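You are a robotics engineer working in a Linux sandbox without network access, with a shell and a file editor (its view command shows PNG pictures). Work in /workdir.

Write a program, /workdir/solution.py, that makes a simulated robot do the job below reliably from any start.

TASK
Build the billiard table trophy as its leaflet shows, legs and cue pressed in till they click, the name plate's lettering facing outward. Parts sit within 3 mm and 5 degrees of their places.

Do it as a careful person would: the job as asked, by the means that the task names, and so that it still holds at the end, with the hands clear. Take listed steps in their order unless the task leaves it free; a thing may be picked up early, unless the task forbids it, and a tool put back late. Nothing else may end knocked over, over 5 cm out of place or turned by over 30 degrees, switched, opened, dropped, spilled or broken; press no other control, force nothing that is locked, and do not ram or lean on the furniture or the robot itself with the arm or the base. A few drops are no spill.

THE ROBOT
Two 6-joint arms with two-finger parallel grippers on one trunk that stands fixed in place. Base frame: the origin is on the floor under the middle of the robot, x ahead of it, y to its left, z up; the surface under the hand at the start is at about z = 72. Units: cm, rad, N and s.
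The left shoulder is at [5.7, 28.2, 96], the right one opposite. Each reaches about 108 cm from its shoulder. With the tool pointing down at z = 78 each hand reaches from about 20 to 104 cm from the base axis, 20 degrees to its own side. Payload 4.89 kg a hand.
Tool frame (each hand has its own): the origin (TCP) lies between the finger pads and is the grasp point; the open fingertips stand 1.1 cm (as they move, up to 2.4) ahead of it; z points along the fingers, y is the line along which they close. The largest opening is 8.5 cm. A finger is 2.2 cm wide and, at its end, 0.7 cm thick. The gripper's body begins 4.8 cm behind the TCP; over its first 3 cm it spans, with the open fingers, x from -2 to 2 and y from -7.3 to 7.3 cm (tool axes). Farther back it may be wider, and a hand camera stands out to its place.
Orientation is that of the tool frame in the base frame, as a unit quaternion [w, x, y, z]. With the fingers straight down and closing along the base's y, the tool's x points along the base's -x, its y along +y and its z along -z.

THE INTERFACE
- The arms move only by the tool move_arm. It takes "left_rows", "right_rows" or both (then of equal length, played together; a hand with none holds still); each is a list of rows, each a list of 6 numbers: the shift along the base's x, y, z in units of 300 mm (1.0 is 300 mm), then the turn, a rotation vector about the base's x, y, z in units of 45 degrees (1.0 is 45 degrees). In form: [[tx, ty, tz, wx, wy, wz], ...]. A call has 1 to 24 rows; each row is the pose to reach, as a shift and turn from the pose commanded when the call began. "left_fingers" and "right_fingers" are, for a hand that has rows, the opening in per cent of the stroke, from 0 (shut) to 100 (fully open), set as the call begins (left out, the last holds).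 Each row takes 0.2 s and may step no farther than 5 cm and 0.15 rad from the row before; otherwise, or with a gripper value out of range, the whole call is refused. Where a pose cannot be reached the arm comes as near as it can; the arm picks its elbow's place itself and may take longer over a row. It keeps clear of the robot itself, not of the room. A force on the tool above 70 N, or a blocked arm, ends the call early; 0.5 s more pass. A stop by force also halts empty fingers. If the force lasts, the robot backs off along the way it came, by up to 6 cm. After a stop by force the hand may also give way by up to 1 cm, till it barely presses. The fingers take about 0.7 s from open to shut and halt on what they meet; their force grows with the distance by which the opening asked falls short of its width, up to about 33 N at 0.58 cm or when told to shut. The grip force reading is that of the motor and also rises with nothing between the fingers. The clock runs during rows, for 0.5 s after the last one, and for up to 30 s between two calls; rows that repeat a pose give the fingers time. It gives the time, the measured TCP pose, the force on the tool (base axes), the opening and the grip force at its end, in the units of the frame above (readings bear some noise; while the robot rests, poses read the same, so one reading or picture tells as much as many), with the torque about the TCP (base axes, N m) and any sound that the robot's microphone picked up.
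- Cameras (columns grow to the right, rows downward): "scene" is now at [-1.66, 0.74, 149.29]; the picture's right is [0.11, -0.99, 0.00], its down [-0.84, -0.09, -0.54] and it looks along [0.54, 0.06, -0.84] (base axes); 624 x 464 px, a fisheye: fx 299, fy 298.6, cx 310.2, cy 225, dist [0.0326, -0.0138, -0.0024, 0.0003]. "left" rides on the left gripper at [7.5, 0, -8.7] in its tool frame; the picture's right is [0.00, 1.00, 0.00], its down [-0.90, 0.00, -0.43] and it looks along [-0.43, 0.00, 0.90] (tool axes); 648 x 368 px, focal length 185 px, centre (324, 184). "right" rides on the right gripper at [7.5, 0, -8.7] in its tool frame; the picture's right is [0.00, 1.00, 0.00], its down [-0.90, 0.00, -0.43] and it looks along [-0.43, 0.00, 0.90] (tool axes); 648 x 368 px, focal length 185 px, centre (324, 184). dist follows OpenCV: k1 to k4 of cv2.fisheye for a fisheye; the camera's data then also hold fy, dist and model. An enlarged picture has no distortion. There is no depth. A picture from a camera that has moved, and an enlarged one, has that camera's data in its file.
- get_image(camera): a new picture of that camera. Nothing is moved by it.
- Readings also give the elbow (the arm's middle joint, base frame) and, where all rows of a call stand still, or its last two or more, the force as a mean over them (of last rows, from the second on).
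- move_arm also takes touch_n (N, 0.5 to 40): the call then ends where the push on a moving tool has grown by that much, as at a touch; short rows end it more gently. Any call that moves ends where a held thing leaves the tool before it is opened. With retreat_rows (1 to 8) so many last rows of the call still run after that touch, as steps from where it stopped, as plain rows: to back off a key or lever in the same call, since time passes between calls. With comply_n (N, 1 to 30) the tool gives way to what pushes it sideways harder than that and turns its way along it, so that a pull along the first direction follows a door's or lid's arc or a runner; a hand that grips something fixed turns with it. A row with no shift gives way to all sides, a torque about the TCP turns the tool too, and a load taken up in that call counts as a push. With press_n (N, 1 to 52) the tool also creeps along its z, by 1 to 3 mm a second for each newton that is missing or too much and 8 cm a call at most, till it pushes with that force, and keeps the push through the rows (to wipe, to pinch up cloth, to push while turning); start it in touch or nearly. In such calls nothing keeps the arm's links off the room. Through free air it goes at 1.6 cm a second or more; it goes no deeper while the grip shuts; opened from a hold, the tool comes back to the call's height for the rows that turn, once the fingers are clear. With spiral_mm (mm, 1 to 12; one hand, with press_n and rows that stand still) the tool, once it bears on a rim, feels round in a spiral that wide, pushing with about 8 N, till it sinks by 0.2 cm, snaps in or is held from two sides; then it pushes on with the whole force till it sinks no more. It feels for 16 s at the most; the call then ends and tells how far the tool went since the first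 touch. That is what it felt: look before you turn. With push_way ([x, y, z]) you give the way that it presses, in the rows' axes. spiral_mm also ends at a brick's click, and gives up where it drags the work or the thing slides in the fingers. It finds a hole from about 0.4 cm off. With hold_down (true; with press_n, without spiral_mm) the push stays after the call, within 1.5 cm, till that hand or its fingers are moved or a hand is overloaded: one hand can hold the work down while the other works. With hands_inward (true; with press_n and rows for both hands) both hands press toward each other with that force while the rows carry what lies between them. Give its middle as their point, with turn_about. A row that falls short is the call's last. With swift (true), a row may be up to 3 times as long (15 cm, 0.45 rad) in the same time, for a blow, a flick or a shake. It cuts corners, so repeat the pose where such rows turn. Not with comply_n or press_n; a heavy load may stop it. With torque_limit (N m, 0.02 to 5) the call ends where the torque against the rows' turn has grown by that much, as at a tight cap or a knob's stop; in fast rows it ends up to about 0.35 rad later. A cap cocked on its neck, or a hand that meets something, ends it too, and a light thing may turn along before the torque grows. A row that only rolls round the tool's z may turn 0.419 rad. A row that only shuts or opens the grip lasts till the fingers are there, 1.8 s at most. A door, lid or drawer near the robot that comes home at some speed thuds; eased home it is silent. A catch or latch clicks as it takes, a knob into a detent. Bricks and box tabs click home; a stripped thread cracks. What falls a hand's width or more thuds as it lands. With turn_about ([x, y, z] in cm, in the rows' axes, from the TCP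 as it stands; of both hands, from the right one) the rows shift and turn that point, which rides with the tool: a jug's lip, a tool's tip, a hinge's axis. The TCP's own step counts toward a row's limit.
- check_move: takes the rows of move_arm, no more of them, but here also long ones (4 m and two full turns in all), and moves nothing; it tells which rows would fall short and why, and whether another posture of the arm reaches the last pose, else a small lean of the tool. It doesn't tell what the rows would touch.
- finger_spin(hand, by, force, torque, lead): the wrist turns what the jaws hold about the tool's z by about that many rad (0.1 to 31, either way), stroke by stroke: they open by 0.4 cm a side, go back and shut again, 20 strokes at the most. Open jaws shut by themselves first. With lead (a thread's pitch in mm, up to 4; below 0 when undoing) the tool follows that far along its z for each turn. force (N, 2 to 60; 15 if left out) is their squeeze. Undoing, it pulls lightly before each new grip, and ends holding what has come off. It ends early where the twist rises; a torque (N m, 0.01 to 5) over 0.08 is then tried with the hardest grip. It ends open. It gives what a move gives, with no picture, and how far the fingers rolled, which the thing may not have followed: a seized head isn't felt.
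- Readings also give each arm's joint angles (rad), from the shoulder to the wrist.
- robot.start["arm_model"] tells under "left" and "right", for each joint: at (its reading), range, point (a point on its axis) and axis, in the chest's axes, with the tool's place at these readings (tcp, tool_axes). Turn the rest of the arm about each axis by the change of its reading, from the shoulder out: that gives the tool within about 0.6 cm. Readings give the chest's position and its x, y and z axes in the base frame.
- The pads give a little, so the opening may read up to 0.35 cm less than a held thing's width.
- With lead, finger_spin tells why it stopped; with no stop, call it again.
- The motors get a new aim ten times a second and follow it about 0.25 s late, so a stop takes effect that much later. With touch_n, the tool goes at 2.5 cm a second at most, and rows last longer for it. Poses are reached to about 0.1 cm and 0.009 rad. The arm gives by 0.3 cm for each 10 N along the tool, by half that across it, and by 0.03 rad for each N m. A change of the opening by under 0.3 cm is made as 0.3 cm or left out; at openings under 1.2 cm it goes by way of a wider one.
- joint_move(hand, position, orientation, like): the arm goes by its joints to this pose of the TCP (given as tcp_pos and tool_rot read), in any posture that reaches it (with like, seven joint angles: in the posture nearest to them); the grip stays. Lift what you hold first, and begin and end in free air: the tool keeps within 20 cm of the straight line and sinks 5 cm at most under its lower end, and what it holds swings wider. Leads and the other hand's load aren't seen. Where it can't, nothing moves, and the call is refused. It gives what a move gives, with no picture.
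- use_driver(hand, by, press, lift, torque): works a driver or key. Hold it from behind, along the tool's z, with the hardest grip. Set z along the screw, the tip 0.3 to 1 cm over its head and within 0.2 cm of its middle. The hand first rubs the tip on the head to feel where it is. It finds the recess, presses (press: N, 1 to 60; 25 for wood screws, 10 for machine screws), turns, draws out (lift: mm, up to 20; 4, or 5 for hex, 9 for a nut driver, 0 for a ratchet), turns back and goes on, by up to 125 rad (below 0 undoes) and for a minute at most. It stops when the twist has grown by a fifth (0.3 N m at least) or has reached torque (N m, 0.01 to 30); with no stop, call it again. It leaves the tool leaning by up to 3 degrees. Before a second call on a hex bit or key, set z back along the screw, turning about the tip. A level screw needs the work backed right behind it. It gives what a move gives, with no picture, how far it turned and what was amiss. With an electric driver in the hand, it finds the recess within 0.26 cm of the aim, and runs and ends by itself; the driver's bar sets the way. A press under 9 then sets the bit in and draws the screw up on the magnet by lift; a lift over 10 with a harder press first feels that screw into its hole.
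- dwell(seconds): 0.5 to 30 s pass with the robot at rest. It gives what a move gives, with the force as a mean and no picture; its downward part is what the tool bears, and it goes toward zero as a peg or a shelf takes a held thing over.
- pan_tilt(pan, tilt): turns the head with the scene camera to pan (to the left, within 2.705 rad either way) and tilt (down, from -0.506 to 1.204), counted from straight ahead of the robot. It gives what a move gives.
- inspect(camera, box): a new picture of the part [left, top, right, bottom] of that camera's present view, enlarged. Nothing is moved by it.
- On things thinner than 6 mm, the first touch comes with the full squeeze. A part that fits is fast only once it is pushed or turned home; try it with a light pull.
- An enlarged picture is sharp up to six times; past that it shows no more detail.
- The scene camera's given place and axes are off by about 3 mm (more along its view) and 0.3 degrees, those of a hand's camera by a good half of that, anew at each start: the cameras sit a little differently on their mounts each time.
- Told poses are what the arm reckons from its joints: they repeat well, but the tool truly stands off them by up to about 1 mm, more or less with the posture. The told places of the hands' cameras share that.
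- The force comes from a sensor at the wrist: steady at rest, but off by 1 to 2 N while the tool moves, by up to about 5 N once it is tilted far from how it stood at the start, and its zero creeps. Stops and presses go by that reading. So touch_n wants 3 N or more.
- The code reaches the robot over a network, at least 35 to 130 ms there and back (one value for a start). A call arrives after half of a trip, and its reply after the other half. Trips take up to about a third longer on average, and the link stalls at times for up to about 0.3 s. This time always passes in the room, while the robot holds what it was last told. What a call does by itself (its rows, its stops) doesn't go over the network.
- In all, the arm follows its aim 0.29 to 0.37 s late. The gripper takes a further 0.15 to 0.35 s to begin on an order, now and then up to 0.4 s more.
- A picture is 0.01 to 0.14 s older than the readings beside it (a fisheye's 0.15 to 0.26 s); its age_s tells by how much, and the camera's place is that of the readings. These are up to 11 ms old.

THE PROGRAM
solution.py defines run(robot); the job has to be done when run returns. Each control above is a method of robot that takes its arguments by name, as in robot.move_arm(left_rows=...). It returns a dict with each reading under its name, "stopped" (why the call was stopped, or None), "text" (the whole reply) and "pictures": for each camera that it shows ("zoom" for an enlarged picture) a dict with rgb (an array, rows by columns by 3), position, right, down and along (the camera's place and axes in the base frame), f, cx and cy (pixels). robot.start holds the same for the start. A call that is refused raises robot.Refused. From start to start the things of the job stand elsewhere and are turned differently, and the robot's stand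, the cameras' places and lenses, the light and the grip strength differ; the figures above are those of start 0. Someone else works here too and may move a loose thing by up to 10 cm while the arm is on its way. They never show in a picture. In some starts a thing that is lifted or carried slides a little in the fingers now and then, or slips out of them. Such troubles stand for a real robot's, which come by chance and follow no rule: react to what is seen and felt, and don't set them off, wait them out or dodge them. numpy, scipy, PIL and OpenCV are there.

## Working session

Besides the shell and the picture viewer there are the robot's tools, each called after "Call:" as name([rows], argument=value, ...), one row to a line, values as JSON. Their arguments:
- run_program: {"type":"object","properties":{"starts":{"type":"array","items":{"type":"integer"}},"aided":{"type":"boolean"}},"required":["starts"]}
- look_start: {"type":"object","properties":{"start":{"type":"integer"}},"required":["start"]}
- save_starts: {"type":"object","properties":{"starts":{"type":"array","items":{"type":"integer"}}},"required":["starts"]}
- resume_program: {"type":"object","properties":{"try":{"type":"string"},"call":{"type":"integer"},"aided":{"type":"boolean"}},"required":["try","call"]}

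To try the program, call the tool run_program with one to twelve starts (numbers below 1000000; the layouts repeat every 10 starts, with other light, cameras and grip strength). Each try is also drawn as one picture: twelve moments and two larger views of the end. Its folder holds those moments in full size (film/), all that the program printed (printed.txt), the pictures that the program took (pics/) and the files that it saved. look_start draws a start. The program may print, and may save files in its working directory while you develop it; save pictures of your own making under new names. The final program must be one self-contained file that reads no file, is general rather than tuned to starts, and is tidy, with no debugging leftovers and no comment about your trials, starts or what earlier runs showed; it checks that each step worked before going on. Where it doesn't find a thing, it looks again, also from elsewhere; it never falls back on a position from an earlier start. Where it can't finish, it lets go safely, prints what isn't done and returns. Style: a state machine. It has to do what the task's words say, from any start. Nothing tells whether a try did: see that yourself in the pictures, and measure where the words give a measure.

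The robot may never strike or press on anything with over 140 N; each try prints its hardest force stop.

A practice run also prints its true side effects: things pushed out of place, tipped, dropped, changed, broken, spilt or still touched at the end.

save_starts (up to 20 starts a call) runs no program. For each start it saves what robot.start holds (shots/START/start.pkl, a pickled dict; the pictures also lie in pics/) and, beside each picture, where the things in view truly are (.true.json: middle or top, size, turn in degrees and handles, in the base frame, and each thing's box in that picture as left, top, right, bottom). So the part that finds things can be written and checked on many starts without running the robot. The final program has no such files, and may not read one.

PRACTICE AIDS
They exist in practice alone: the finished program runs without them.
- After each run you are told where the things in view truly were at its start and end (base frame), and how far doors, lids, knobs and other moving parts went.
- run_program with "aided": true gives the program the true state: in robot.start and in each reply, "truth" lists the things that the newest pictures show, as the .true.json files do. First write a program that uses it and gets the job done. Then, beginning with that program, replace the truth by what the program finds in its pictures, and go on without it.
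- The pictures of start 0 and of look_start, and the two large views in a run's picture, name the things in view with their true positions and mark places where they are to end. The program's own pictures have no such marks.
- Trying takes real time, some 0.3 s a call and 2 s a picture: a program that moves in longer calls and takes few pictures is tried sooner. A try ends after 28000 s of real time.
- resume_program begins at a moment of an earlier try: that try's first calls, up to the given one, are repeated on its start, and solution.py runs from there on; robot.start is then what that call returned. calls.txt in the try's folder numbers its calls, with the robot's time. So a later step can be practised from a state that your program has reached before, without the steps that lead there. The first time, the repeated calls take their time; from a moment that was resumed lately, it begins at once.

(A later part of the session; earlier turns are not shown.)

```bash
cd /workdir; cat src/d_find.py src/e_world.py
```

```text
# ---------------------------------------------------------------------------- finding things

@dataclass(eq=False)
class Thing:
    kind: str
    pose: np.ndarray
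    merit: float = 0.0
    seen: float = 0.0
    exact: bool = False         # measured from close by
    doubted: bool = False       # it may lie otherwise than it seems, and wants another look
    hemmed: bool = False        # no grip has room to spare, so one that may brush a neighbour is tried

    @property
    def shape(self):
        return SHAPES[self.kind]

    @property
    def solids(self):
        return self.shape.solids.at(self.pose)

    @property
    def middle(self):
        return carry(self.pose, self.shape.middle)

    @property
    def points(self):
        return carry(self.pose, self.shape.points)

    @property
    def toppled(self):
        """Whether it has to be turned over before it can be put in."""
        return self.kind in ONE_WAY_UP and self.pose[2, 2] < 0.7


def solids_of(things):
    return sum((thing.solids for thing in things), Solids())


def resting(kind, turn=(0, 0, 0)):
    """The pose of a thing turned so, with its middle over the origin and its lowest point on z = 0."""
    T = pose(turn=turn) @ pose(-SHAPES[kind].middle)
    return shifted(T, -carry(T, SHAPES[kind].points)[:, 2].min() * Z)


@lru_cache(maxsize=None)
def probes(kind, sight):
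    """Points that must show a model's colours, and pairs of points that lie across its outline."""
    shape, rng = SHAPES[kind], np.random.default_rng(0)
    eye = shape.middle + 1e5 * unit(sight)
    facing, colours = shape.skin[:, 3:6] @ unit(sight), shape.skin[:, 6].astype(int)
    shown = (facing > 0.25) & ~shape.solids.hide(shape.skin[:, :3] + 0.15 * shape.skin[:, 3:6], eye)
    share = shown * facing / np.sqrt(np.bincount(colours, shown)[colours] + 1) + 1e-9
    skin = shape.skin[rng.choice(len(share), 64, p=share / share.sum())]
    rim = shape.outline(eye)
    across = unit(np.cross(rim[:, 3:6], sight))
    across *= np.sign(dot(across, rim[:, 6:9]))[:, None] * grid_step(kind)
    outside = ~shape.solids.hide(rim[:, :3] + across - 3 * shape.size * unit(sight), eye)
    pick = rng.permutation(np.flatnonzero(outside))[:48]
    return skin[:, :3], skin[:, 6].astype(int), (rim[:, :3] - 0.7 * across)[pick], (rim[:, :3] + across)[pick]


def grid_step(kind):
    return float(np.clip(np.sort(SHAPES[kind].high - SHAPES[kind].low)[1] / 6, 0.4, 1.0))


def bench_grid(area, step):
    """Points on the bench's level over an area, given by its lowest and highest x and y."""
    xs, ys = np.meshgrid(*(frange(low, high, step) for low, high in zip(*area)))
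    return np.stack([xs, ys, np.full(xs.shape, BENCH_Z)], -1)


def bench_area(view):
    """The part of the bench that the arms reach, from its front and right edges on."""
    points = bench_grid(REACHED_AREA, 1.0)
    bare = cv2.morphologyEx((view.match(points, BENCH) > 0.7).astype(np.uint8), cv2.MORPH_OPEN, np.ones((5, 5)))
    labels = cv2.connectedComponents(bare)[1]
    top = points[labels == 1 + np.bincount(labels.ravel(), minlength=2)[1:].argmax()]
    return np.array([top[:, :2].min(0), REACHED_AREA[1]]) if len(top) > 300 else REACHED_AREA


def proposals(kind, rest, view, area, blockers, count):
    """The poses on the bench within the area where the colours suit the model best."""
    shape, step = SHAPES[kind], grid_step(kind)
    seeds = bench_grid(area, step)
    main = np.bincount(shape.skin[:, 6].astype(int))[:MAPLE].argmax()
    hits = view.match(seeds + carry(rest, shape.middle), main).astype(np.float32)
    seeds = seeds[cv2.dilate(hits, np.ones((3, 3)), iterations=1 + (kind == 'cue')) > 0.45]
    middles = seeds + carry(rest, shape.middle)
    seeds = seeds[~blockers.hide(middles + 3 * (view.eye - middles) / (view.eye - middles)[:, 2:], view.eye)]
    extent = np.linalg.norm(carry(rest, shape.points)[:, :2], axis=1).max()
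    swing = 0.3 if kind in FACING_THE_ROBOT else np.pi
    yaws = [0.0] if extent < 2 else frange(-swing, swing, min(0.25, 1.5 * step / extent))[1:] - np.pi / 2
    patches = np.rint(3 * unit(view.eye - seeds)[:, :2]) @ [1, 10]
    found = [np.zeros((0, 5))]
    for patch in np.unique(patches):
        places = seeds[patches == patch]
        toward = unit(view.eye - places.mean(0))
        for yaw in yaws:
            T = flat(0, 0, 0, yaw) @ rest
            skin, colours, inner, outer = probes(kind, tuple(np.rint(3 * toward @ T[:3, :3])))
            skin, inner, outer = carry(T, skin), carry(T, inner), carry(T, outer)
            at = places[view.match(places[:, None] + skin[:12], colours[:12]).mean(1) > 0.35][:, None]
            score = view.match(at + skin, colours).mean(1) * view.contrast(at + inner, at + outer).mean(1)
            found.append(np.column_stack([score, at[:, 0], np.full(len(at), yaw)])[score > 0.15])
    found, best = np.vstack(found), []
    while len(found) and len(best) < count:
        _, x, y, z, yaw = found[found[:, 0].argmax()]
        best.append(flat(x, y, z, yaw) @ rest)
        apart = np.hypot(found[:, 1] - x, found[:, 2] - y) > max(1.3, 0.35 * extent)
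        found = found[apart | (np.cos(found[:, 4] - yaw) < 0.93)]
    return best


def support_level(thing, others):
    """The height of the highest flat top under the thing's middle."""
    level = BENCH_Z
    for other in others:
        if other.kind in SUPPORTS and other is not thing:
            x, y, _ = carry(inv(other.pose), thing.middle)
            if abs(x) < other.shape.high[0] + 0.1 and abs(y) < other.shape.high[1] + 0.1:
                level = max(level, other.pose[2, 3] + other.shape.high[2])
    return level


def ball_at_rest(ball, eye, obstacles):
    """The ball's pose, moved along the line of sight to the level at which it neither floats nor sinks in."""
    toward = eye - ball.middle
    levels = BENCH_Z + ball.shape.radius + np.array([0] + [SHAPES[kind].high[2] for kind in SUPPORTS])
    places = ball.middle + np.outer(np.append(0, levels - ball.middle[2]) / toward[2], toward)
    misfits = np.abs(obstacles.distances(places).min(0) - ball.shape.radius)
    return ball.pose if misfits[0] < 0.35 else pose(places[misfits.argmin()])


def judged(kind, guess, views, sigma, others, frame=None):
    """The model fitted from this guess, with a merit for its edges and colours.

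    A frame is given for a held part, whose colours count less in the shade of the hand.
    """
    shape = SHAPES[kind]
    blockers = solids_of(others)
    blockers = blockers.only(blockers.distances(np.linspace(carry(guess, shape.middle), views[0].eye, 25)).min(1) < shape.size + 3)
    fit = fit_shape(shape, guess, views, sigma, blockers, frame)
    thing, matches, shares = Thing(kind, fit.pose), [], []
    for view in views:
        skin, colours = probes(kind, tuple(np.rint(3 * unit(view.eye - thing.middle) @ fit.pose[:3, :3])))[:2]
        skin = carry(fit.pose, skin)
        shown = view.shows(view.project(skin)) & ~(blockers + view.blockers).hide(skin + 0.2 * unit(view.eye - skin), view.eye)
        matches += list(view.match(skin[shown], colours[shown]))
        shares.append(shown.mean())
    thing.seen = min(fit.seen, 1.2 * max(shares))
    if len(matches) > 5:
        colours = np.mean(matches) if frame is None else 0.5 + 0.5 * np.mean(matches)
        thing.merit = fit.quality ** 1.5 * colours * min(1.0, 0.2 + 1.5 * thing.seen)
    return thing


def lies_along(thing, leans):
    """Poses with the thing's long axis much as it is, either end ahead and in each way that the kind may lie."""
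    x, y, z = thing.pose[:3, thing.shape.long]
    for lean, end, turn in product(leans, (0, np.pi), LIES.get(thing.kind, [UPRIGHT])):
        ahead, left, _ = pose(turn=turn)[:3, thing.shape.long]
        lying = flat(0, 0, 0, end - np.arctan2(left, ahead)) @ pose(turn=turn) @ pose(-thing.shape.middle)
        yield flat(*thing.middle, np.arctan2(y, x)) @ pose(turn=(0, lean - np.arctan2(z, np.hypot(x, y)), 0)) @ lying


def half_turned(thing):
    """The thing's pose with its ends the other way round."""
    return flat(*thing.middle, np.pi) @ pose(-thing.middle) @ thing.pose


def studied(thing, views, others):
    """The thing as views from several sides show it, whichever way up it lies and however it leans."""
    def best_of(guesses, slack):
        sigma = slack * np.array([1, 1, 1, 0.12, 0.12, 0.08])
        return max((judged(thing.kind, guess, views, sigma, others) for guess in guesses), key=lambda fit: fit.merit)

    found = best_of([thing.pose, *lies_along(thing, (0, -0.35, 0.35))], 0.9)
    found = best_of([found.pose, *lies_along(found, [0])], 0.6)
    found = best_of([shifted(found.pose, way * found.pose[:3, thing.shape.long]) for way in frange(-3.6, 3.6, 0.9)], 0.4)
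    found = best_of([found.pose, *lies_along(found, [0])], 0.3)
    plain = best_of([thing.pose], 0.3)
    note('  studied', plain.merit, found.merit)  # DBG
    found = found if found.merit > 1.1 * plain.merit else plain
    rested = judged(thing.kind, settled(found, views[0].eye, others).pose, views, [0.3, 0.3, 0.02, 0.003, 0.003, 0.03], others)
    note('  rested', rested.pose, rested.merit)  # DBG
    return rested if rested.merit > 0.8 * found.merit and thing.kind not in BALLS else found


def lettering(view, T, heights, obstacles):
    """The share of dark marks between these heights, on the face that the plate turns to the camera."""
    x, z = np.meshgrid(frange(-3, 3, 0.04), frange(*heights, 0.04))
    points = carry(T, np.stack([x, np.full(x.shape, 0.16 * np.sign(carry(inv(T), view.eye)[1])), z], -1))
    face = view.sample(view.image[..., 0], view.project(points))
    dark = face < 0.85 * cv2.morphologyEx(face, cv2.MORPH_CLOSE, np.ones((1, 11))) - 3
    points = (points + 0.3 * unit(view.eye - points)).reshape(-1, 3)
    shown = ~(obstacles.near(T[:3, 3], 20) + view.blockers).hide(points, view.eye) & view.shows(view.project(points))
    return dark.ravel()[shown].sum() / max(shown.sum(), dark.size / 3)


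def read_plate(view, T, obstacles):
    """The plate's pose, turned so that the lettering is where the model has it: on the upper part of its -y face."""
    upper, lower = (lettering(view, T, heights, obstacles) for heights in ((2.5, 3.5), (0.3, 1.3)))
    note('  lettering', upper, lower, carry(inv(T), view.eye))  # DBG
    lettered = max(upper, lower) > 0.05
    if lettered and lower > upper:
        T = T @ pose(SHAPES['plate'].high[2] * Z, np.pi * Y)
    return T if lettered == (carry(inv(T), view.eye)[1] < 0) else T @ flat(0, 0, 0, np.pi)


def overlaps(thing, others):
    """Whether the thing would be in a place where another one is."""
    if thing.kind == 'leaflet' and any(o.kind == thing.kind and np.linalg.norm(o.middle - thing.middle) < 35 for o in others):
        return True
    near = solids_of(other for other in others if other is not thing).near(thing.middle, thing.shape.size)
    if not len(near.kinds):
        return False
    core = thing.middle + 0.5 * (thing.points - thing.middle)
    return np.mean(near.distances(core).min(0) < -0.05) > 0.1 or np.mean(near.distances(thing.points).min(0) < -0.5) > 0.05


def settled(thing, eye, others):
    """The thing as it lies on what is under it, seen in the same direction from the eye."""
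    under = solids_of(others).near(thing.middle, thing.shape.size + 3)
    levels = frange(BENCH_Z, thing.middle[2] + 4, 0.12)
    for _ in range(3):
        points, middle = thing.points[::len(thing.points) // 150 + 1], thing.middle
        columns = (points * [1, 1, 0])[:, None] + (levels - 0.2)[:, None] * Z
        inside = under.distances(columns.reshape(-1, 3)).min(0, initial=1).reshape(len(points), -1) < -0.19
        floor = np.where(inside, levels, BENCH_Z).max(1)
        x, y, _ = (points - middle).T
        rises = np.column_stack([np.ones(len(x)), y, -x])
        lift, *tilt = linprog([1, 0, 0], -rises, points[:, 2] - floor, bounds=[(None, None), both(0.3), both(0.3)]).x
        toward = eye - middle
        thing = Thing(thing.kind, pose(middle + toward * lift / toward[2], (*tilt, 0)) @ pose(-middle) @ thing.pose)
    return thing


def search(kind, view, area, others, count, fallen):
    """Things of this kind on the bench or on a flat top; with fallen, also turned over or propped on others."""
    tops = sorted({BENCH_Z} | {round(o.points[:, 2].max(), 1) for o in others if o.kind in SUPPORTS})
    tall = solids_of(other for other in others if other.shape.size > 10) + view.blockers
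    small = solids_of(other for other in others if other.kind not in SUPPORTS)
    size, lies = SHAPES[kind].size, LIES.get(kind, [UPRIGHT])
    sigma = np.array([1.3, 1.3, 0, 0, 0, 1.5 / size]) * grid_step(kind) + [0, 0, 0.05, 0.003, 0.003, 0]
    bases = [BENCH_Z] + [top for top in tops[-1:] if fallen and top > BENCH_Z + 5]
    found = []
    for base, turn in product(bases, lies if fallen else lies[:1]):
        for guess in proposals(kind, raised(resting(kind, turn), base - BENCH_Z), view, area, tall, count):
            thing = Thing(kind, guess)
            toward = view.eye - thing.middle
            for top in [top for top in tops if abs(top - base) < 3] if size < 10 else [base]:
                level = Thing(kind, shifted(guess, toward * (top - base) / toward[2]))
                if abs(support_level(level, others) - top) < 0.3 and not overlaps(level, others):
                    found.append(judged(kind, level.pose, [view], sigma, others))
            if fallen and kind not in BALLS and np.mean(small.distances(thing.points).min(0, initial=1) < 0.4) < 0.5:
                propped = settled(thing, view.eye, others)
                if 0.25 < propped.middle[2] - thing.middle[2] < max(3.5, 0.6 * size):
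                    found.append(judged(kind, propped.pose, [view], sigma + [0, 0, 0.25, 0.06, 0.06, 0], others))
    return found


SUPPORTS = ('plinth', 'holder', 'middle slate', 'end slate', 'bar')
FACING_THE_ROBOT = ('leaflet', 'abacus')
REACHED_AREA = np.array([(15.0, -65.0), (114.0, 80.0)])


# ---------------------------------------------------------------------------- what stands where

UPRIGHT = (0, 0, 0)
ROLLS = [(roll, 0, 0) for roll in deg([0, 90, -90, 180])]
LIES = {
    # how a kind may lie; the first way is the usual one
    'leg': [(0, deg(89), 0)],
    'cue': [(0, deg(92), 0)],
    'plate': [ROLLS[2], UPRIGHT],
    'beam': ROLLS[:2],
    'short rail': ROLLS,
    'long rail': ROLLS,
}
STOCK = [
    # groups of kinds that look alike: how many there are of each, and the least merit to believe in one
    {'plinth': (1, 0.35)},
    {'holder': (1, 0.35)},
    {'leaflet': (2, 0.12)},
    {'score board': (1, 0.18)},
    {'bar': (1, 0.3)},
    {'abacus': (1, 0.2)},
    {'middle slate': (1, 0.35), 'end slate': (2, 0.35)},
    {'beam': (2, 0.4)},
    {'long rail': (2, 0.4)},
    {'short rail': (2, 0.4)},
    {'leg': (4, 0.4)},
    {'cue': (1, 0.4)},
    {'plate': (1, 0.5)},
    {'white ball': (1, 0.45), 'red ball': (1, 0.5), 'yellow ball': (1, 0.55),
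     'white bead': (2, 0.55), 'red bead': (2, 0.55), 'yellow bead': (2, 0.55), 'nut': (3, 0.55)},
]
LEAST_MERIT = {kind: least for group in STOCK for kind, (_, least) in group.items()}
IN_HOLDER = {
    'leg': [flat(x, y, 0.6) for x, y in HOLDER_LEG_HOLES],
    'cue': [flat(-5, 11.9, 0.6)],
    'plate': [flat(1.15, 7, 0.4)],
    **{kind: [flat(x, y, HOLDER_TOP + 0.85) for x, y in HOLDER_BALL_HOLES] for kind in BALLS},
}


class World:
    """The things found so far."""

    def __init__(self):
        self.things = []
        self.refuted = []
        self.area = REACHED_AREA

    def named(self, *kinds):
        return [thing for thing in self.things if thing.kind in kinds]

    def but(self, *left_out):
        return [thing for thing in self.things if thing not in left_out]

    def obstacles(self, *left_out):
        """All that is in the way, with the bench and the billiard table at its right."""
        edge = self.area[0, 1] - 1
        fixed = Solids([pose((90, 0, BENCH_Z - 10)), pose((130, edge - 40, BENCH_Z - 1))], [(80, 150, 10), (80, 40, 10)], [BOX] * 2)
        return fixed + solids_of(self.but(*left_out))

    def sweep(self, eye):
        """Spots that cover the bench; first those with the most that is hidden from the eye."""
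        corners, solids = [self.area[0] + 10, (98, 58)], solids_of(self.things)
        points = bench_grid(corners, 2.0).reshape(-1, 3) + Z
        hidden = points[solids.hide(points, eye) & (solids.distances(points).min(0, initial=9) > 0.5)]
        spots = bench_grid(corners, 22).reshape(-1, 3)
        return sorted(spots, key=lambda spot: -np.sum(np.abs(hidden - spot).max(1) < 11))

    def forget_moved(self, view, things):
        """Drops those of the things that the view does not show where they were."""
        for thing in things:
            found = judged(thing.kind, thing.pose, [view], [0.3, 0.3, 0.1, 0.01, 0.01, 0.02], self.but(thing))
            if found.seen > 0.6 and found.merit < (0.55 if thing.shape.size < 10 else 0.3) * thing.merit:
                note('  gone', thing.kind, thing.pose, found.merit)  # DBG
                self.things.remove(thing)

    def discover(self, view, area, only=None, fallen=()):
        """Adds the missing things that the view shows, in the holder or within the area; gives the doubtful ones.

        The kinds named as fallen may lie in any way.
        """
        doubtful = []
        for group in STOCK:
            missing = {kind: count - len(self.named(kind)) for kind, (count, _) in group.items()}
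            kinds = [kind for kind in group if missing[kind] > 0]
            if only and not set(kinds) & set(only):
                continue
            seated = [judged(kind, holder.pose @ seat, [view], [0.2, 0.2, 0.05, 0.01, 0.01, 0.01], self.things)
                      for kind, holder in product(kinds, self.named('holder')) for seat in IN_HOLDER.get(kind, [])]
            found = sum((search(kind, view, area, self.things, 4 * missing[kind] + 16, kind in fallen) for kind in kinds), [])
            for thing in sorted(seated + found, key=lambda thing: -thing.merit - 0.15 * (thing in seated)):
                count, least = group[thing.kind]
                others = self.but(*self.named('holder')) if thing in seated else self.things
                refuted = sum(old.kind == thing.kind and change_between(old.pose, thing.pose) < 2.5 for old in self.refuted)
                if thing.merit > 0.1 and len(self.named(thing.kind)) < count and not overlaps(thing, others):
                    thing.doubted = thing.kind in fallen and thing not in seated
                    sure = thing.merit > least - 0.15 * (thing in seated) - 0.1 * thing.doubted and refuted < (2 if only else 1)
                    (self.things if sure else doubtful).append(thing)
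                    if (only or not sure) and (sure or thing.kind in fallen and len(doubtful) < 5): note('  found' if sure else '  doubt', thing.kind, thing.pose, thing.merit)  # DBG
        return doubtful
```

```bash
cd /workdir; cat src/f_arm.py src/h_steps.py
```

```text
# ---------------------------------------------------------------------------- the hands and arms

DOWN = pose(turn=(0, np.pi, 0))
STROKE = 8.53
CAMERA = (7.5, 0, -8.7)
STIFFNESS = 33.0        # N for each cm that the arm gives along the tool
UPPER_ARM, FOREARM, ARM_OFFSET, WRIST_SIDE, WRIST_LINK, TOOL_LENGTH = 42.5, 39.2, 13.4, 12.7, 10.0, 24.2


def tip_ahead(width):
    """How far the fingertips stand ahead of the TCP at this opening."""
    return np.sqrt(5.75 ** 2 - (3.7 - (STROKE - width) / 2) ** 2) - 3.3


@lru_cache(maxsize=None)
def hand_shapes(width):
    """Models of the fingers, of the links and body, and of the camera, in the tool's frame."""
    tip, gap = tip_ahead(width), width / 2
    fingers, body, camera = Shape(0.28), Shape(0.7), Shape(0.7)
    for frame in (np.eye(4), flat(0, 0, 0, np.pi)):
        fingers.box(both(1.1), (gap, gap + 0.7), (tip - 3.8, tip), BLACK, frame)
        fingers.box(both(0.75), (gap + 0.7, gap + 1.35), (tip - 3.0, tip - 0.7), BLACK, frame)
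        body.box(both(1.0), (gap + 0.6, gap + 2.0), (tip - 3.9, tip - 3.0), BLACK, frame)
        body.box(both(1.4), (gap + 0.6, gap + 3.2), (tip - 5.6, tip - 3.9), BLACK, frame)
        body.box(both(1.4), (3.0, max(6.3, gap + 3.1)), (-9.0, tip - 5.4), BLACK, frame)
        knuckle = frame @ pose((0, 1.27, -7.7), (-np.arcsin((gap - 0.57) / 5.75), 0, 0))
        body.box(both(1.95), both(0.55), (2.0, 6.3), BLACK, knuckle)
    body.box(both(2.0), both(3.8), (-7.8, -4.8), BLACK).box(both(3.3), both(4.0), (-10.2, -7.8), BLACK)
    body.lathe(0, 0, [(-19, 3.9), (-10.2, 3.9)], BLACK).box((-5.4, -3.5), both(1.8), (-12, -8.2), BLACK)
    camera.box((6.6, 9.8), both(1.4), (-11.4, -8.2), BLACK).box((3.5, 7), both(1.4), (-12.5, -10.5), BLACK)
    return fingers.done(), body.done(), camera.done()


@lru_cache(maxsize=None)
def hand_points(width):
    """Points all over the hand, each with the room that it wants round it."""
    return np.vstack([Shape.rows(shape.points, [room]) for shape, room in zip(hand_shapes(width), (0, 0.25, 0.4))])


def hand_solids(tool, width):
    return sum((shape.solids for shape in hand_shapes(round(width, 1))), Solids()).at(tool)


def oriented(place, yaw, tilt=(0, 0, 0)):
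    """The tool pointing down, turned by yaw and then tilted by a level rotation vector."""
    return pose(place, tilt) @ flat(0, 0, 0, yaw) @ DOWN


def yaw_and_tilt(T):
    axis = np.cross(-Z, T[:3, 2])
    tilt = unit(axis) * np.arctan2(np.linalg.norm(axis), -T[2, 2])
    return yaw_of(pose(turn=-tilt) @ T @ inv(DOWN)), tilt


def wrapped(angle):
    return (angle + np.pi) % (2 * np.pi) - np.pi


@dataclass
class Posture:
    stretch: float          # from the shoulder to the wrist
    spin: float             # of the last joint
    yaw: float              # of the tool, counted on the way that the last joint can turn
    links: np.ndarray       # balls that cover the wrist and forearm

    @property
    def reached(self):
        return 25 < self.stretch < UPPER_ARM + FOREARM - 0.6 and abs(self.spin) < 3.0


class Interrupted(Exception):
    """A move did not go as planned: the arm met something, or its part left the fingers."""


class Rig:
    """The robot, its newest readings and a count of the snaps that it has heard."""

    def __init__(self, robot):
        self.robot, self.reading = robot, robot.start
        self.arms = [Arm(self, 'left', 1), Arm(self, 'right', -1)]
        self.bench = bench_colour(robot.start['pictures']['scene']['rgb'])
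        self.snaps = 0
        self.mover = self.arms[0]           # the arm that was moved last

    def order(self, control, **arguments):
        if CLOCK[1] > 1400: raise SystemError('too many calls')  # DBG
        self.reading = getattr(self.robot, control)(**arguments)
        self.snaps += 'snap' in self.reading.get('heard', '')
        CLOCK[:] = self.reading['time_s'], CLOCK[1] + 1  # DBG
        if self.reading.get('heard'): note('    HEARD', self.reading['heard'])  # DBG
        if self.reading['stopped']: note('    touch' if 'as much as was asked' in self.reading['stopped'] else '    STOP', self.reading['stopped'][:110] * ('as much as was asked' not in self.reading['stopped']), self.mover.reading('ft_force'), self.mover.reading('torque'))  # DBG
        return self.reading

    def enlarged(self, camera, box):
        CLOCK[1] += 1  # DBG
        return self.robot.inspect(camera=camera, box=[int(edge) for edge in box])['pictures']['zoom']


class Arm:
    def __init__(self, rig, name, side):
        self.rig, self.name, self.side = rig, name, side
        self.shoulder = np.add(rig.reading['chest position'], rig.robot.start['arm_model'][name]['point'][0])
        self.parked = oriented((40, 62 * side, 112), 0)
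        picture = rig.robot.start['pictures'][name]
        self.first_view = View(picture, bench_colour(picture['rgb']))
        self.mount = inv(self.pose) @ self.first_view.told
        self.camera_error = np.eye(4)
        self.calibrated = False
        self.loaded = False                 # it is meant to hold a part
        self.misses = []                    # grips that have failed since the last good one
        self.last_hold = None               # where it was last known to do so

    def reading(self, name):
        return self.rig.reading[f'{self.name}_{name}']

    @property
    def pose(self):
        return pose(self.reading('tcp_pos'), Rotation.from_quat(self.reading('tool_rot'), scalar_first=True).as_rotvec())

    @property
    def width(self):
        return float(np.clip(self.reading('gripper_width'), 0, STROKE))

    @property
    def holding(self):
        return self.width > 0.2 and self.reading('grasp_force') > 8

    @property
    def solids(self):
        """The parts of the hand that may hide something from its camera."""
        fingers, body, _ = hand_shapes(round(self.width, 1))
        hand = fingers.solids + body.solids
        return Solids(self.pose @ hand.poses, hand.halves + 0.08, hand.kinds)

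    @property
    def bulk(self):
        """The hand and forearm, as things in the other arm's way."""
        links = self.posture(self.pose).links
        balls = Solids([pose(link[:3]) for link in links], links[:, [3, 3, 3]], [SPHERE] * len(links))
        return hand_solids(self.pose, self.width) + balls

    @property
    def other(self):
        return next(arm for arm in self.rig.arms if arm is not self)

    def posture(self, T):
        along = T[:3, 2]
        centre = T[:3, 3] - TOOL_LENGTH * along
        x, y, _ = centre - self.shoulder
        heading = np.arctan2(y, x) + self.side * np.arcsin(ARM_OFFSET / max(np.hypot(x, y), ARM_OFFSET))
        across = np.array([-np.sin(heading), np.cos(heading), 0])
        link = unit(np.cross(along, across))
        bend = centre - WRIST_LINK * link
        wrist = bend + WRIST_SIDE * self.side * across
        stretch, out = np.linalg.norm(wrist - self.shoulder), unit(wrist - self.shoulder)
        part = (stretch ** 2 + UPPER_ARM ** 2 - FOREARM ** 2) / (2 * stretch)
        elbow = self.shoulder + part * out + np.sqrt(max(UPPER_ARM ** 2 - part ** 2, 0)) * np.cross(out, across)
        spin = np.arctan2(np.cross(link, T[:3, 0]) @ along, -link @ T[:3, 0])
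        joints = [centre + 5 * along, centre - 2 * along, bend - link, wrist + 2 * self.side * across]
        balls = np.vstack([joints, np.linspace(centre, bend, 3), np.linspace(bend, wrist, 4)[1:], np.linspace(wrist, elbow, 10)[1:]])
        return Posture(stretch, spin, heading + spin + wrapped(yaw_and_tilt(T)[0] - heading - spin), Shape.rows(balls, [5.2]))

    def between(self, A, B, step, turn_step=0.13):
        """Poses on the straight way from A (left out) to B."""
        yaws = np.array([self.posture(T).yaw for T in (A, B)])
        tilts = np.array([yaw_and_tilt(T)[1] for T in (A, B)])
        turn = abs(yaws[1] - yaws[0]) + np.linalg.norm(tilts[1] - tilts[0])
        count = max(1, int(np.ceil(max(np.linalg.norm(B[:3, 3] - A[:3, 3]) / step, turn / turn_step))))
        shares = np.column_stack([np.linspace(1, 0, count + 1), np.linspace(0, 1, count + 1)])[1:]
        return [oriented(share @ [A[:3, 3], B[:3, 3]], share @ yaws, share @ tilts) for share in shares]

    def play(self, poses, width=None, **options):
        """Goes through the poses, one to a row; gives the reason for a stop, if there was one."""
        self.rig.mover = self
        while poses:
            start = self.pose
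            shifts = np.array([T[:3, 3] - start[:3, 3] for T in poses[:24]])
            turns = np.array([turn_of(T @ inv(start)) for T in poses[:24]])
            count = 1 + np.argmax(np.append(np.linalg.norm(np.diff(turns, axis=0), axis=1) > 0.146, True))
            order, poses = {f'{self.name}_rows': np.hstack([shifts / 30, turns / deg(45)])[:count].tolist()}, poses[count:]
            if width is not None:
                order[f'{self.name}_fingers'] = float(np.clip(100 * width / STROKE, 0, 100))
            stop = self.rig.order('move_arm', **order, **options)['stopped']
            if self.loaded and (not self.holding or 'left the tool' in (stop or '')):
                self.last_hold = start
                raise Interrupted('it moved in the fingers')
            if stop:
                return stop
            width = None
        return None

    def through(self, corners, step):
        poses = []
        for A, B in zip([self.pose, *corners], corners):
            poses += self.between(A, B, step) + [B]
        return poses

    def go(self, poses, width=None, **options):
        if self.play(poses, width, **options):
            raise Interrupted('the arm was stopped on its way')

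    def move(self, *corners, width=None, step=3.5):
        """Goes through free air."""
        self.go(self.through(corners, step), width)

    def settle(self, target):
        """Takes out what the joints' friction has left of a move."""
        for _ in range(3):
            distance, angle = gap_between(self.pose, target)
            if distance + 4 * angle < 0.06 or self.play(self.between(self.pose, target, distance / 2 + 1e-6, 1)[:1] * 2):
                break

    def feel(self, target, force=4.0, step=0.2):
        """Goes straight toward the target, but only till something is touched."""
        return self.play(self.between(self.pose, target, step, 0.03), touch_n=force)

    def push(self, force):
        """Pushes down ever harder, till something snaps or the force is there, and eases off again."""
        snaps, zero = self.rig.snaps, self.reading('ft_force')[2]
        for _ in range(10):
            missing = force - self.reading('ft_force')[2] + zero
            note('    push', self.pose[2, 3], force - missing, self.width)  # DBG
            deeper = raised(self.pose, -min(missing / STIFFNESS, 0.5))
            if self.rig.snaps > snaps or missing < 2 or self.play(self.between(self.pose, deeper, 0.1) + [deeper]):
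                break
        self.move(raised(self.pose, (self.reading('ft_force')[2] - zero) / STIFFNESS), step=0.3)
        return self.rig.snaps > snaps

    def grip(self, width=None):
        """Sets the fingers with the arm at rest; with no width, it just takes new readings."""
        self.play([self.pose], width)

    def pixels(self, tool, points):
        """Where the hand's camera has these points, and how far ahead of it they are."""
        seen = carry(inv(tool @ self.mount), points)
        depth = np.maximum(seen[:, 2:], 3)
        return self.first_view.centre + self.first_view.focal * seen[:, :2] / depth, depth

    def in_sight(self, tool, points, obstacles):
        """Which of the points the hand's camera sees from this pose of the tool."""
        fingers, body, _ = hand_shapes(round(self.width, 1))
        hidden = (obstacles + (fingers.solids + body.solids).at(tool)).hide(points, carry(tool, CAMERA))
        return ~hidden & self.first_view.shows(self.pixels(tool, points)[0])

    def look(self, points, margin=1.0, tiles=1):
        """A view from the hand's camera that just holds these points, made of tiles x tiles enlarged pictures."""
        first, (pixels, depth) = self.first_view, self.pixels(self.pose, points)
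        spans = np.clip([pixels - first.focal * margin / depth, pixels + first.focal * margin / depth], 0, first.size)
        low, high = spans.min((0, 1)), spans.max((0, 1))
        size = first.size * max(1 / 6, *((high - low) / first.size))
        corner = np.clip((low + high - size) / 2, 0, first.size - size)
        corners = [corner + size * cell / tiles for cell in product(range(tiles), repeat=2)]
        boxes = [[*np.floor(c), *np.minimum(np.ceil(c + size / tiles) + 1, first.size)] for c in corners]
        pictures = [self.rig.enlarged(self.name, box) for box in boxes]
        picture = merged(pictures, pictures[0]['f']) if tiles > 1 else pictures[0]
        hands = self.solids + self.other.solids if self.other.loaded else self.solids
        return View(picture, first.bench, self.camera_error, hands)


# ---------------------------------------------------------------------------- the leaflet

@dataclass(eq=False)
class Step:
    """One part of the trophy: its place on the plinth, and how far above that it starts to engage."""
    name: str
    kind: str
    seat: np.ndarray
    entry: float
    marks: tuple = ((0, 0, 0),)     # points of the part that must meet the work
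    play: float = 0.15              # how far beside its place the part still finds its way in
    part: Thing = None
    home: bool = False              # it has clicked, or was felt to be all the way down
    failures: int = 0
    states: int = 0                 # how many the machine has gone through for it

    def misfit(self, T, goal):
        """How far the marks of a part at this pose are from their places."""
        return carry(T, self.marks) - carry(goal, self.marks)


@lru_cache(maxsize=1)
def assembly(*steps):
    """The model of the plinth with these steps done."""
    shape = Shape().add(SHAPES['plinth'], np.eye(4))
    for step in steps:
        if step.kind not in BALLS:
            shape.add(SHAPES[step.kind], step.seat)
    shape.tag = len(steps) - 1  # DBG
    return shape.done()


def leaflet_steps():
    middle, beam_level, slate_level, rail_level = 1.4, 6.6, 8.2, 9.1
    steps = [Step(f'{depth} {side} leg', 'leg', flat(x, y, 1.4), 1.2)
             for (x, y), (depth, side) in zip(LEG_HOLES, product(('rear', 'front'), ('left', 'right')))]
    steps += [Step(f'{name} beam', 'beam', flat(0, y, beam_level), 1.0, ((-6.6, 0, 0), (6.6, 0, 0)))
              for name, y in (('rear', 5.8), ('front', -3.0))]
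    steps += [Step(f'{name} slate', 'end slate', flat(x, middle, slate_level, yaw), 2.2, ((2.2, -4.4, 0), (2.2, 4.4, 0)))
              for name, x, yaw in (('left', -6, np.pi), ('right', 6, 0))]
    steps += [Step('middle slate', 'middle slate', flat(0, middle, slate_level), 0.9, ((0, -4.4, 0), (0, 4.4, 0)))]
    steps += [Step(f'{name} rail', 'short rail', flat(x, middle, rail_level, yaw), 1.3, ((-4.4, 0, 0), (4.4, 0, 0)))
              for name, x, yaw in (('left', -8.2, -np.pi / 2), ('right', 8.2, np.pi / 2))]
    steps += [Step(f'{name} rail', 'long rail', flat(0, y, rail_level, yaw), 0.7, ((-8.2, 0, 0.7), (8.2, 0, 0.7)))
              for name, y, yaw in (('rear', 5.8, np.pi), ('front', -3.0, 0))]
    steps += [Step(kind, kind, flat(x, y, rail_level + 0.85), 0.9) for kind, x, y in zip(BALLS, (-5, 0, 5), (2.8, middle, 0))]
    steps += [Step('cue', 'cue', flat(*CUE_HOLE, 1.4), 1.2)]
    return steps + [Step('name plate', 'plate', flat(0, SLOT_Y, 1.2), 1.4, ((-3, 0, 0), (3, 0, 0)), 0.045)]
```

```bash
cd /workdir; cat src/g_plan.py
```

```text
# ---------------------------------------------------------------------------- grips and paths

TWO_WAYS = ('beam', 'middle slate')


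@dataclass
class Hold:
    """Where the pads meet a part, in the part's frame."""
    point: tuple
    axis: np.ndarray
    width: float
    depth: float = 1.2          # how far at most the fingertips go past the point
    cost: float = 0.0
    leeway: float = 0.0         # how far beside the pads' middle the point may lie


@dataclass
class Pick:
    """A pose in which the hand can close on a part, and the part's pose in the hand then.

    With a stroke, the fingers are shut and push the part along that way instead.
    """
    arm: Arm
    thing: Thing
    tool: np.ndarray
    opening: float
    width: float
    held: np.ndarray
    cost: float
    stroke: np.ndarray = None

    def backed(self, distance):
        """The tool's pose so far back on the way in: upward, but keeping the part between the fingers."""
        closing = self.tool[:3, 1]
        return shifted(self.tool, distance * unit(Z - closing * closing[2]))


@dataclass
class Place:
    """The pose at which the hand lets go of a part: drop above the part's goal."""
    goal: np.ndarray
    drop: float
    cost: float
    held: np.ndarray            # the part's pose in the hand that this was planned for

    def tool(self, held, height=0.0):
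        return raised(self.goal, height) @ inv(held)


def holds(thing):
    kind, shape = thing.kind, thing.shape
    up = thing.pose[2, :3]
    round_about = [flat(0, 0, 0, yaw)[:3, 0] @ thing.pose[:3, :3] for yaw in np.arange(12) * deg(15)]
    if kind in BALLS:
        return [Hold((0, 0, 0), axis, 2.2, 0.55, leeway=0.4) for axis in round_about]
    if kind in TURNED:
        stands = up[2] > 0.7
        axes = [unit(axis * [1, 1, 0]) for axis in round_about] if stands else [unit(np.cross(Z, up))]
        if kind == 'cue':
            return [Hold((0, 0, 9.0), axis, 0.95, 1.3) if stands else Hold((0, 0, 5.3), axis, 1.12) for axis in axes]
        others = [] if stands else [Hold((0, 0, 3.4), axes[0], 2.27, 1.0, 1.5), Hold((0, 0, 3.1), Z, 6.2, 0.8, 2.5, 0.45)]
        return [Hold((0, 0, 4.35), axis, 2.27, 1.0) for axis in axes] + others
    width, centre = shape.high - shape.low, shape.middle
    if kind == 'plate' and abs(up[2]) > 0.7:
        return [Hold(centre + np.sign(up[2]) * Z, X, 8.0, 1.0)]
    if kind == 'plate':
        return [Hold(centre + x * X, Z, width[2], cost=abs(x)) for x in (0, -1.2, 1.2)]
    if 'slate' in kind:
        return [Hold((0, y, 0.6), X, width[0], cost=0.5 * abs(y)) for y in (0, -1.5, 1.5)]
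    if thing.toppled:
        thick = BEAM_TOP if kind == 'beam' else width[2]
        ways = product(both(2 * width[0] / 9), ((Y, width[1]), (Z, thick)))
        return [Hold((x, centre[1], thick / 2), axis, across) for x, (axis, across) in ways]
    return [Hold((x, centre[1], 0.9), Y, width[1], cost=0.5 * abs(x)) for x in np.arange(-2, 3) * width[0] / 9]


def hand_at(tool, width):
    points = hand_points(round(width, 1))
    return np.column_stack([carry(tool, points[:, :3]), points[:, 3]])


def hand_balls(arm, tool, width, posture=None):
    return np.vstack([hand_at(tool, width), (posture or arm.posture(tool)).links])


def released(width):
    """The opening at which the fingers are clear of a part this wide."""
    return min(width + 0.5, STROKE)


def strain(posture):
    return 0.5 * max(0, posture.stretch - 76) + 3 * max(0, abs(posture.spin) - 2.6)


def tightness(room):
    return 5 * max(0.0, 0.6 - room)


def grips(thing):
    """Ways to close on the part: cost, pose of the tool, opening, width and the part's pose in the hand."""
    axes = np.vstack([thing.pose[:3, :3].T, -thing.pose[:3, :3].T])
    up = Z if thing.kind in BALLS + TURNED else axes[axes[:, 2].argmax()]
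    floor, found = (thing.points @ up).min() + max(0, BENCH_Z - thing.points[:, 2].min()), []
    lies = thing.kind in TURNED and thing.pose[2, 2] < 0.7
    square = thing.kind == 'cue' or thing.kind == 'plate' and thing.toppled
    levels = {'middle slate': [(0.42, 0)], 'end slate': [(0.22, 0)], 'plate': [(-0.05, 0)], 'cue': [(0.12, 0)]}.get(
        thing.kind, [(0.22, 0)] if thing.kind in BALLS + TURNED else [(0.25, 0), (0.75, 1.5)])
    for hold in holds(thing):
        point, axis = carry(thing.pose, hold.point), thing.pose[:3, :3] @ hold.axis
        if abs(axis[2]) > 0.5:
            continue
        tip = tip_ahead(hold.width)
        raising = lies and not hold.leeway
        tilts = (0, 12, 22, 30, 38, 45, 52, 60) if raising else (0,) if square else (0, 12, 24, 36, 48)
        sideways = [(0, 0, 0, 0)]       # lean toward a finger, twist, shift along the pads, cost
        if hold.leeway:
            sideways += [(0, 0, shift, 1.0) for shift in both(hold.leeway)]
        if thing.kind in BALLS:
            sideways += [(lean, 0, 0, 2.5) for lean in both(12)]
        elif hold.width < 2.5 and (lies or thing.kind not in TURNED):
            sideways += [(lean, 0, 0, 2.5) for lean in both(9)]
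        if 'slate' in thing.kind:
            sideways += [(0, twist, 0, 0.4 * abs(twist)) for twist in (-9, -5, 5, 9)]
        for closing in (axis, -axis):
            straight = np.eye(4)
            straight[:3, 2] = unit(closing * (closing @ up) - up)
            straight[:3, 0], straight[:3, 1], straight[:3, 3] = np.cross(closing, straight[:3, 2]), closing, point
            for tilt in sorted({sign * tilt for tilt in tilts for sign in (-1, 1)}):
                for (lean, twist, shift, side_cost), (level, level_cost) in product(sideways, levels):
                    pad = pose((0.7 * np.sin(deg(tilt)) + shift, 0, hold.depth - tip))
                    tool = straight @ flat(0, 0, 0, deg(twist)) @ pose(turn=(0, deg(tilt), 0)) @ pose(turn=(deg(lean), 0, 0)) @ pad
                    corners = [(x, y, tip) for x in both(1.1) for y in both(hold.width / 2 + 1.0)]
                    back = pose((0, 0, min(0, (floor + level - (carry(tool, corners) @ up).min()) / (tool[:3, 2] @ up))))
                    if hold.leeway and (abs(pad[0, 3]) > 0.65 or hold.depth + back[2, 3] < 0.25):
                        continue
                    held = inv(straight @ pose(turn=(0, deg(tilt), 0)) @ pad @ back) @ thing.pose
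                    cost = hold.cost + side_cost + level_cost + 0.04 * abs(abs(tilt) - 45 * raising)
                    cost += 3 * (thing.kind == 'leg' and abs(unit(carry(inv(held), CAMERA) - thing.shape.middle)[2]) > 0.89)
                    for play, play_cost in ((0.9, 0), (0.45, 0.8)):
                        opening = min(hold.width + play + 0.05 * abs(twist), STROKE)
                        found.append((cost + play_cost, tool @ back, opening, hold.width, held))
    return sorted(found, key=lambda grip: grip[0])


def variants(kind, goal, held):
    """The poses of the part that all count as the goal."""
    if kind in BALLS:
        ways = product(yaw_of(goal) + np.arange(8) * deg(45), deg([0, -20, 20]), (0, -0.25, 0.25))
        tools = [oriented(goal[:3, 3], yaw) @ pose((0, beside, 0), (0, tilt, 0)) for yaw, tilt, beside in ways]
        return [tool @ pose(turn=turn_of(held)) for tool in tools]
    turns = np.arange(24) * deg(15) if kind in TURNED else (0, np.pi) if kind in TWO_WAYS else (0,)
    return [goal @ flat(0, 0, 0, turn) for turn in turns]


def best_place(arm, kind, held, width, goals, obstacles):
    """The best way to set the held part down at one of the goals, or None."""
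    options = []
    for goal in goals:
        for variant in variants(kind, goal, held):
            tool = variant @ inv(held)
            if -tool[2, 2] > np.cos(deg(62)) and abs(tool[2, 1]) < 0.2:
                postures = [arm.posture(raised(tool, height)) for height in (0, 5)]
                if all(posture.reached for posture in postures):
                    cost = max(map(strain, postures)) + 0.15 * abs(postures[0].spin) + 1.5 * (1 + tool[2, 2])
                    options.append((cost + np.linalg.norm(variant[:3, 3] - goal[:3, 3]), variant, tool))
    best, opening = None, released(width)
    for cost, variant, tool in sorted(options, key=lambda option: option[0]):
        if best and best.cost <= cost:
            break
        thin = 'slate' in kind or kind == 'plate' and variant[2, 2] < 0.7
        for drop in (0.25, 0.4, 0.55, 0.7) if kind in BALLS else (0, 0.2, 0.4, 0.6) if thin else (0,):
            room = obstacles.clearance(hand_balls(arm, raised(tool, drop), opening))
            if room > 0.1:
                beside = obstacles.only(obstacles.bounds[1][:, 2] > hand_balls(arm, raised(tool, drop), width)[:, 2].min())
                room = min(beside.clearance(hand_balls(arm, raised(tool, drop + rise), opening)) for rise in (0, 2, 4))
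                points = carry(raised(variant, 2.0), SHAPES[kind].points[::8])
                unseen = hidden_share(points, carry(raised(tool, 2.0), CAMERA), obstacles)
                total = cost + 2 * drop + tightness(room) + 6 * unseen
                if room > 0.1 and (best is None or total < best.cost):
                    best = Place(variant, drop, total, held)
                break
    return best


def covered(thing, others):
    """Whether one of the others lies on the thing."""
    solids = solids_of(others)
    solids = solids.only(solids.bounds[1][:, 2] > thing.points[:, 2].min() + 0.35)
    return thing.kind not in IN_HOLDER and solids.clearance(Shape.rows(thing.points + 0.9 * Z, [0])) < -0.25


def hidden_share(points, eye, obstacles):
    return obstacles.near(points[0], 16).hide(points, eye).mean()


def best_pick(arms, thing, goals, obstacles, limit=np.inf):
    """The best way to take the part so that it can be set down at one of the goals, or None."""
    least = -0.3 if thing.hemmed else 0.03 if thing.exact else -0.2
    beside = obstacles.only(obstacles.bounds[1][:, 2] > thing.points[:, 2].min() + 0.35)
    best, places = None, {}
    for cost, tool, opening, width, held in grips(thing):
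        for arm in arms:
            blame = sum(max(0, 1 - change_between(tool, miss) / 5) for miss in arm.misses)
            pick = Pick(arm, thing, tool, opening, width, held, cost + 4 * blame + 0.02 * abs(tool[1, 3] - 25 * arm.side))
            if pick.cost >= limit or blame > 1.2:
                continue
            way = [pick.backed(distance) for distance in (0, 2, 4.5)]
            postures = [arm.posture(T) for T in way]
            pick.cost += max(map(strain, postures))
            if pick.cost >= limit or not all(posture.reached for posture in postures):
                continue
            hand = hand_balls(arm, tool, opening, postures[0])
            if obstacles.clearance(hand, 0.5) < least:
                continue
            blocking = beside.only(beside.bounds[1][:, 2] > hand[:, 2].min())
            room = min(blocking.clearance(hand_balls(arm, T, opening, posture), 0.6) for T, posture in zip(way, postures))
            pick.cost += tightness(room) + 3 * hidden_share(thing.points[::8], carry(way[1], CAMERA), beside)
            if room < least or pick.cost >= limit:
                continue
            key = (arm, width, *held_key(thing.kind, held))
            if key not in places:
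                places[key] = best_place(arm, thing.kind, held, width, goals, obstacles)
            if places[key] and pick.cost + places[key].cost < limit:
                pick.cost += places[key].cost
                best, limit = pick, pick.cost
    return best


def best_handover(giver, thing, held, goals, obstacles):
    """The pose in which a toppled part is held out, and the other hand's pick, a quarter turn nearer to upright."""
    taker, kind, quarter = giver.other, thing.kind, np.pi / 2
    roll = quarter * np.round(np.arctan2(-held[2, 1], -held[2, 2]) / quarter)
    righted = Thing(kind, raised(resting(kind, (roll - np.sign(roll) * quarter, 0, 0)), BENCH_Z))
    halfway = pose(turn=(roll - np.sign(roll) * quarter / 2, 0, 0)) @ pose(-thing.shape.middle)
    places = product((8, 13, 20, 28), (50, 42, 58), (0, -12, 12), deg([0, 180, -30, 150, 30, 210]))
    poses = [flat(x, y, BENCH_Z + height, yaw) @ halfway for height, x, y, yaw in places]

    def suits(arm, tool, width):
        posture = arm.posture(tool)
        return (tool[1, 2] * arm.side < -0.3 and posture.reached and strain(posture) < 0.5
                and obstacles.clearance(hand_balls(arm, tool, width, posture)) > 1.5)

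    poses = [T for T in poses if suits(giver, T @ inv(held), giver.width)
             and obstacles.clearance(Shape.rows(Thing(kind, T).points, [0]), 4) > 3]
    giving = hand_solids(halfway @ inv(held), released(giver.width))
    for cost, tool, opening, width, taken in grips(righted):
        pick = Pick(taker, thing, halfway @ inv(taken), opening, width, taken, cost)
        sees_face = kind != 'plate' or righted.toppled or carry(inv(taken), CAMERA)[1] < 0
        if (np.allclose(tool @ taken, righted.pose) and sees_face
                and all(giving.clearance(hand_at(pick.backed(distance), opening)) > 0.4 for distance in (0, 2, 4.5))
                and (righted.toppled or best_place(taker, kind, taken, width, goals, obstacles))):
            for T in poses:
                if suits(taker, T @ inv(taken), opening):
                    return T @ inv(held), pick
    return None


def strokes(arms, thing, beside, area):
    """For each way in which the part can be pushed: its yaw, and for each cm of it how hemmed in the part is there."""
    def hemmed(shift):
        middle = thing.middle + shift
        above = np.array([(*middle + height * Z, radius) for height, radius in ((7, 5.5), (13, 8))])
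        stretch = min(arm.posture(oriented(middle + 2 * Z, 0)).stretch for arm in arms)
        return 0.3 * max(0, stretch - 77) - beside.clearance(above, 3.0)

    walls = [yaw_of(T) for T in beside.near(thing.middle, thing.shape.size + 2).poses] + list(deg([0, 30, 60]))
    for yaw in np.add.outer(np.unique(np.round(np.mod(walls, np.pi / 2), 2)), np.arange(4) * np.pi / 2).ravel():
        rooms, costs = [], []
        for shift in np.arange(17)[:, None] * flat(0, 0, 0, yaw)[:3, 0]:
            rooms.append(beside.clearance(Shape.rows(thing.points + shift, [0]), 3.0))
            if rooms[-1] < min(rooms[0], 0) - 0.15 or np.any(((thing.points + shift)[:, :2] < area[0] + 4) & (shift[:2] < 0)):
                break
            costs.append(hemmed(shift) - rooms[-1] + 0.1 * len(costs))
        yield yaw, np.array(costs) - costs[0]


def best_nudge(arms, thing, obstacles, area):
    """The best way to push a hemmed-in part along to where there is room round it, or None."""
    floor, fingers, best = thing.points[:, 2].min(), hand_shapes(0.0)[0].points, None
    limit = 1.0 if thing.hemmed else -0.2
    beside = obstacles.only(obstacles.bounds[1][:, 2] > floor + 0.35)
    ways = sorted(strokes(arms, thing, beside, area), key=lambda way: way[1].min())
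    for (yaw, costs), tilt, spin, side, arm in product(ways, (0, -20, 20, -38, 38), np.arange(8) * deg(45), (0, -0.7, 0.7), arms):
        cost = 0.02 * abs(tilt) + 0.3 * abs(np.sin(2 * spin)) + 0.1 * abs(side)
        if costs.min() + cost >= limit:
            continue
        way, across = flat(0, 0, 0, yaw)[:3, :2].T
        tool = oriented(thing.middle + side * across, yaw + spin) @ pose(turn=(0, deg(tilt), 0)) @ pose(-tip_ahead(0.0) * Z)
        tool = raised(tool, floor + 0.3 - carry(tool, fingers)[:, 2].min())
        if not arm.posture(tool).reached:
            continue
        while thing.solids.clearance(Shape.rows(carry(tool, fingers), [0])) < -0.1:
            tool = shifted(tool, -0.3 * way)
        tips = carry(tool, fingers[fingers[:, 2] > tip_ahead(0.0) - 1])
        cost += 0.5 * max(0, (tips @ way).max() - (thing.points @ way).min())       # beside the part, the fingers wedge it
        while thing.solids.clearance(Shape.rows(carry(tool, fingers), [0])) < 0.35:
            tool = shifted(tool, -0.3 * way)
        path = [raised(tool, 5), raised(tool, 2.5)] + [shifted(tool, length * way) for length in range(costs.argmin() + 1)]
        free = list(takewhile(lambda T: arm.posture(T).reached and beside.clearance(hand_balls(arm, T, 0.0), 0.3) > 0.15, path))
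        if len(free) > 4:
            length = 2 + costs[2:len(free) - 2].argmin()
            if costs[length] + cost < limit:
                best = Pick(arm, thing, tool, 0.0, 0.0, np.eye(4), costs[length] + cost, (length + 0.3) * way)
                limit = best.cost
    return best


def held_key(kind, held):
    """What tells one way of holding from another, leaving out turns that the part does not show."""
    return np.round(held[:3, 3:] if kind in BALLS else held[:3, 2:] if kind in TURNED else held[:3], 1).ravel()


def within_reach(arm, T):
    """The pose, drawn toward the shoulder as far as is needed."""
    for _ in range(40):
        if arm.posture(T).stretch < UPPER_ARM + FOREARM - 1.5:
            break
        T = shifted(T, unit((arm.shoulder - T[:3, 3]) * [1, 1, 0]))
    return T


def room_for(arm, T, load, obstacles):
    """The room round the arm and its load (balls in the tool's frame); over the bench, some is kept for things not known."""
    posture = arm.posture(T)
    balls = np.vstack([np.column_stack([carry(T, load[:, :3]), load[:, 3]]), posture.links])
    return obstacles.clearance(balls), (balls[:, 2] - balls[:, 3]).min() - BENCH_Z - 2.4, 20 * (UPPER_ARM + FOREARM - 0.3 - posture.stretch)


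def route(arm, start, goal, load, obstacles):
    """Corners of a low, free path for the arm and its load, and what room it lacks."""
    def room(T):
        return min(room_for(arm, T, load, obstacles))

    def lack(corners, worst):
        most = 0.0
        for A, B in zip([start] + corners, corners):
            for T in arm.between(A, B, 2.0, 0.2):
                wanted = min([1.8] + [free - 0.15 + 0.25 * change_between(T, end) for end, free in ends])
                most = max(most, wanted - room(T))
                if most >= worst:
                    return most
        return most

    ends = [(start, room(start)), (goal, room(goal))]
    low, best = min(start[2, 3], goal[2, 3]), ([goal], np.inf)
    for rise, pull in sorted(product(range(0, 33, 3), (0, 10, 22)), key=lambda way: way[0] + 0.8 * way[1]):
        up, over = (within_reach(arm, raised(T, low + rise - T[2, 3])) if T[2, 3] < low + rise - 0.5 else None for T in (start, goal))
        corners = [up, over, goal]
        if pull:
            way = arm.between(start if up is None else up, goal if over is None else over, 2.0)
            corners.insert(1, shifted(way[len(way) // 2], -pull * X))
        corners = [corner for corner in corners if corner is not None]
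        lacking = lack(corners, best[1])
        if lacking < best[1]:
            best = corners, lacking
        if lacking <= 0:
            break
    return best
```

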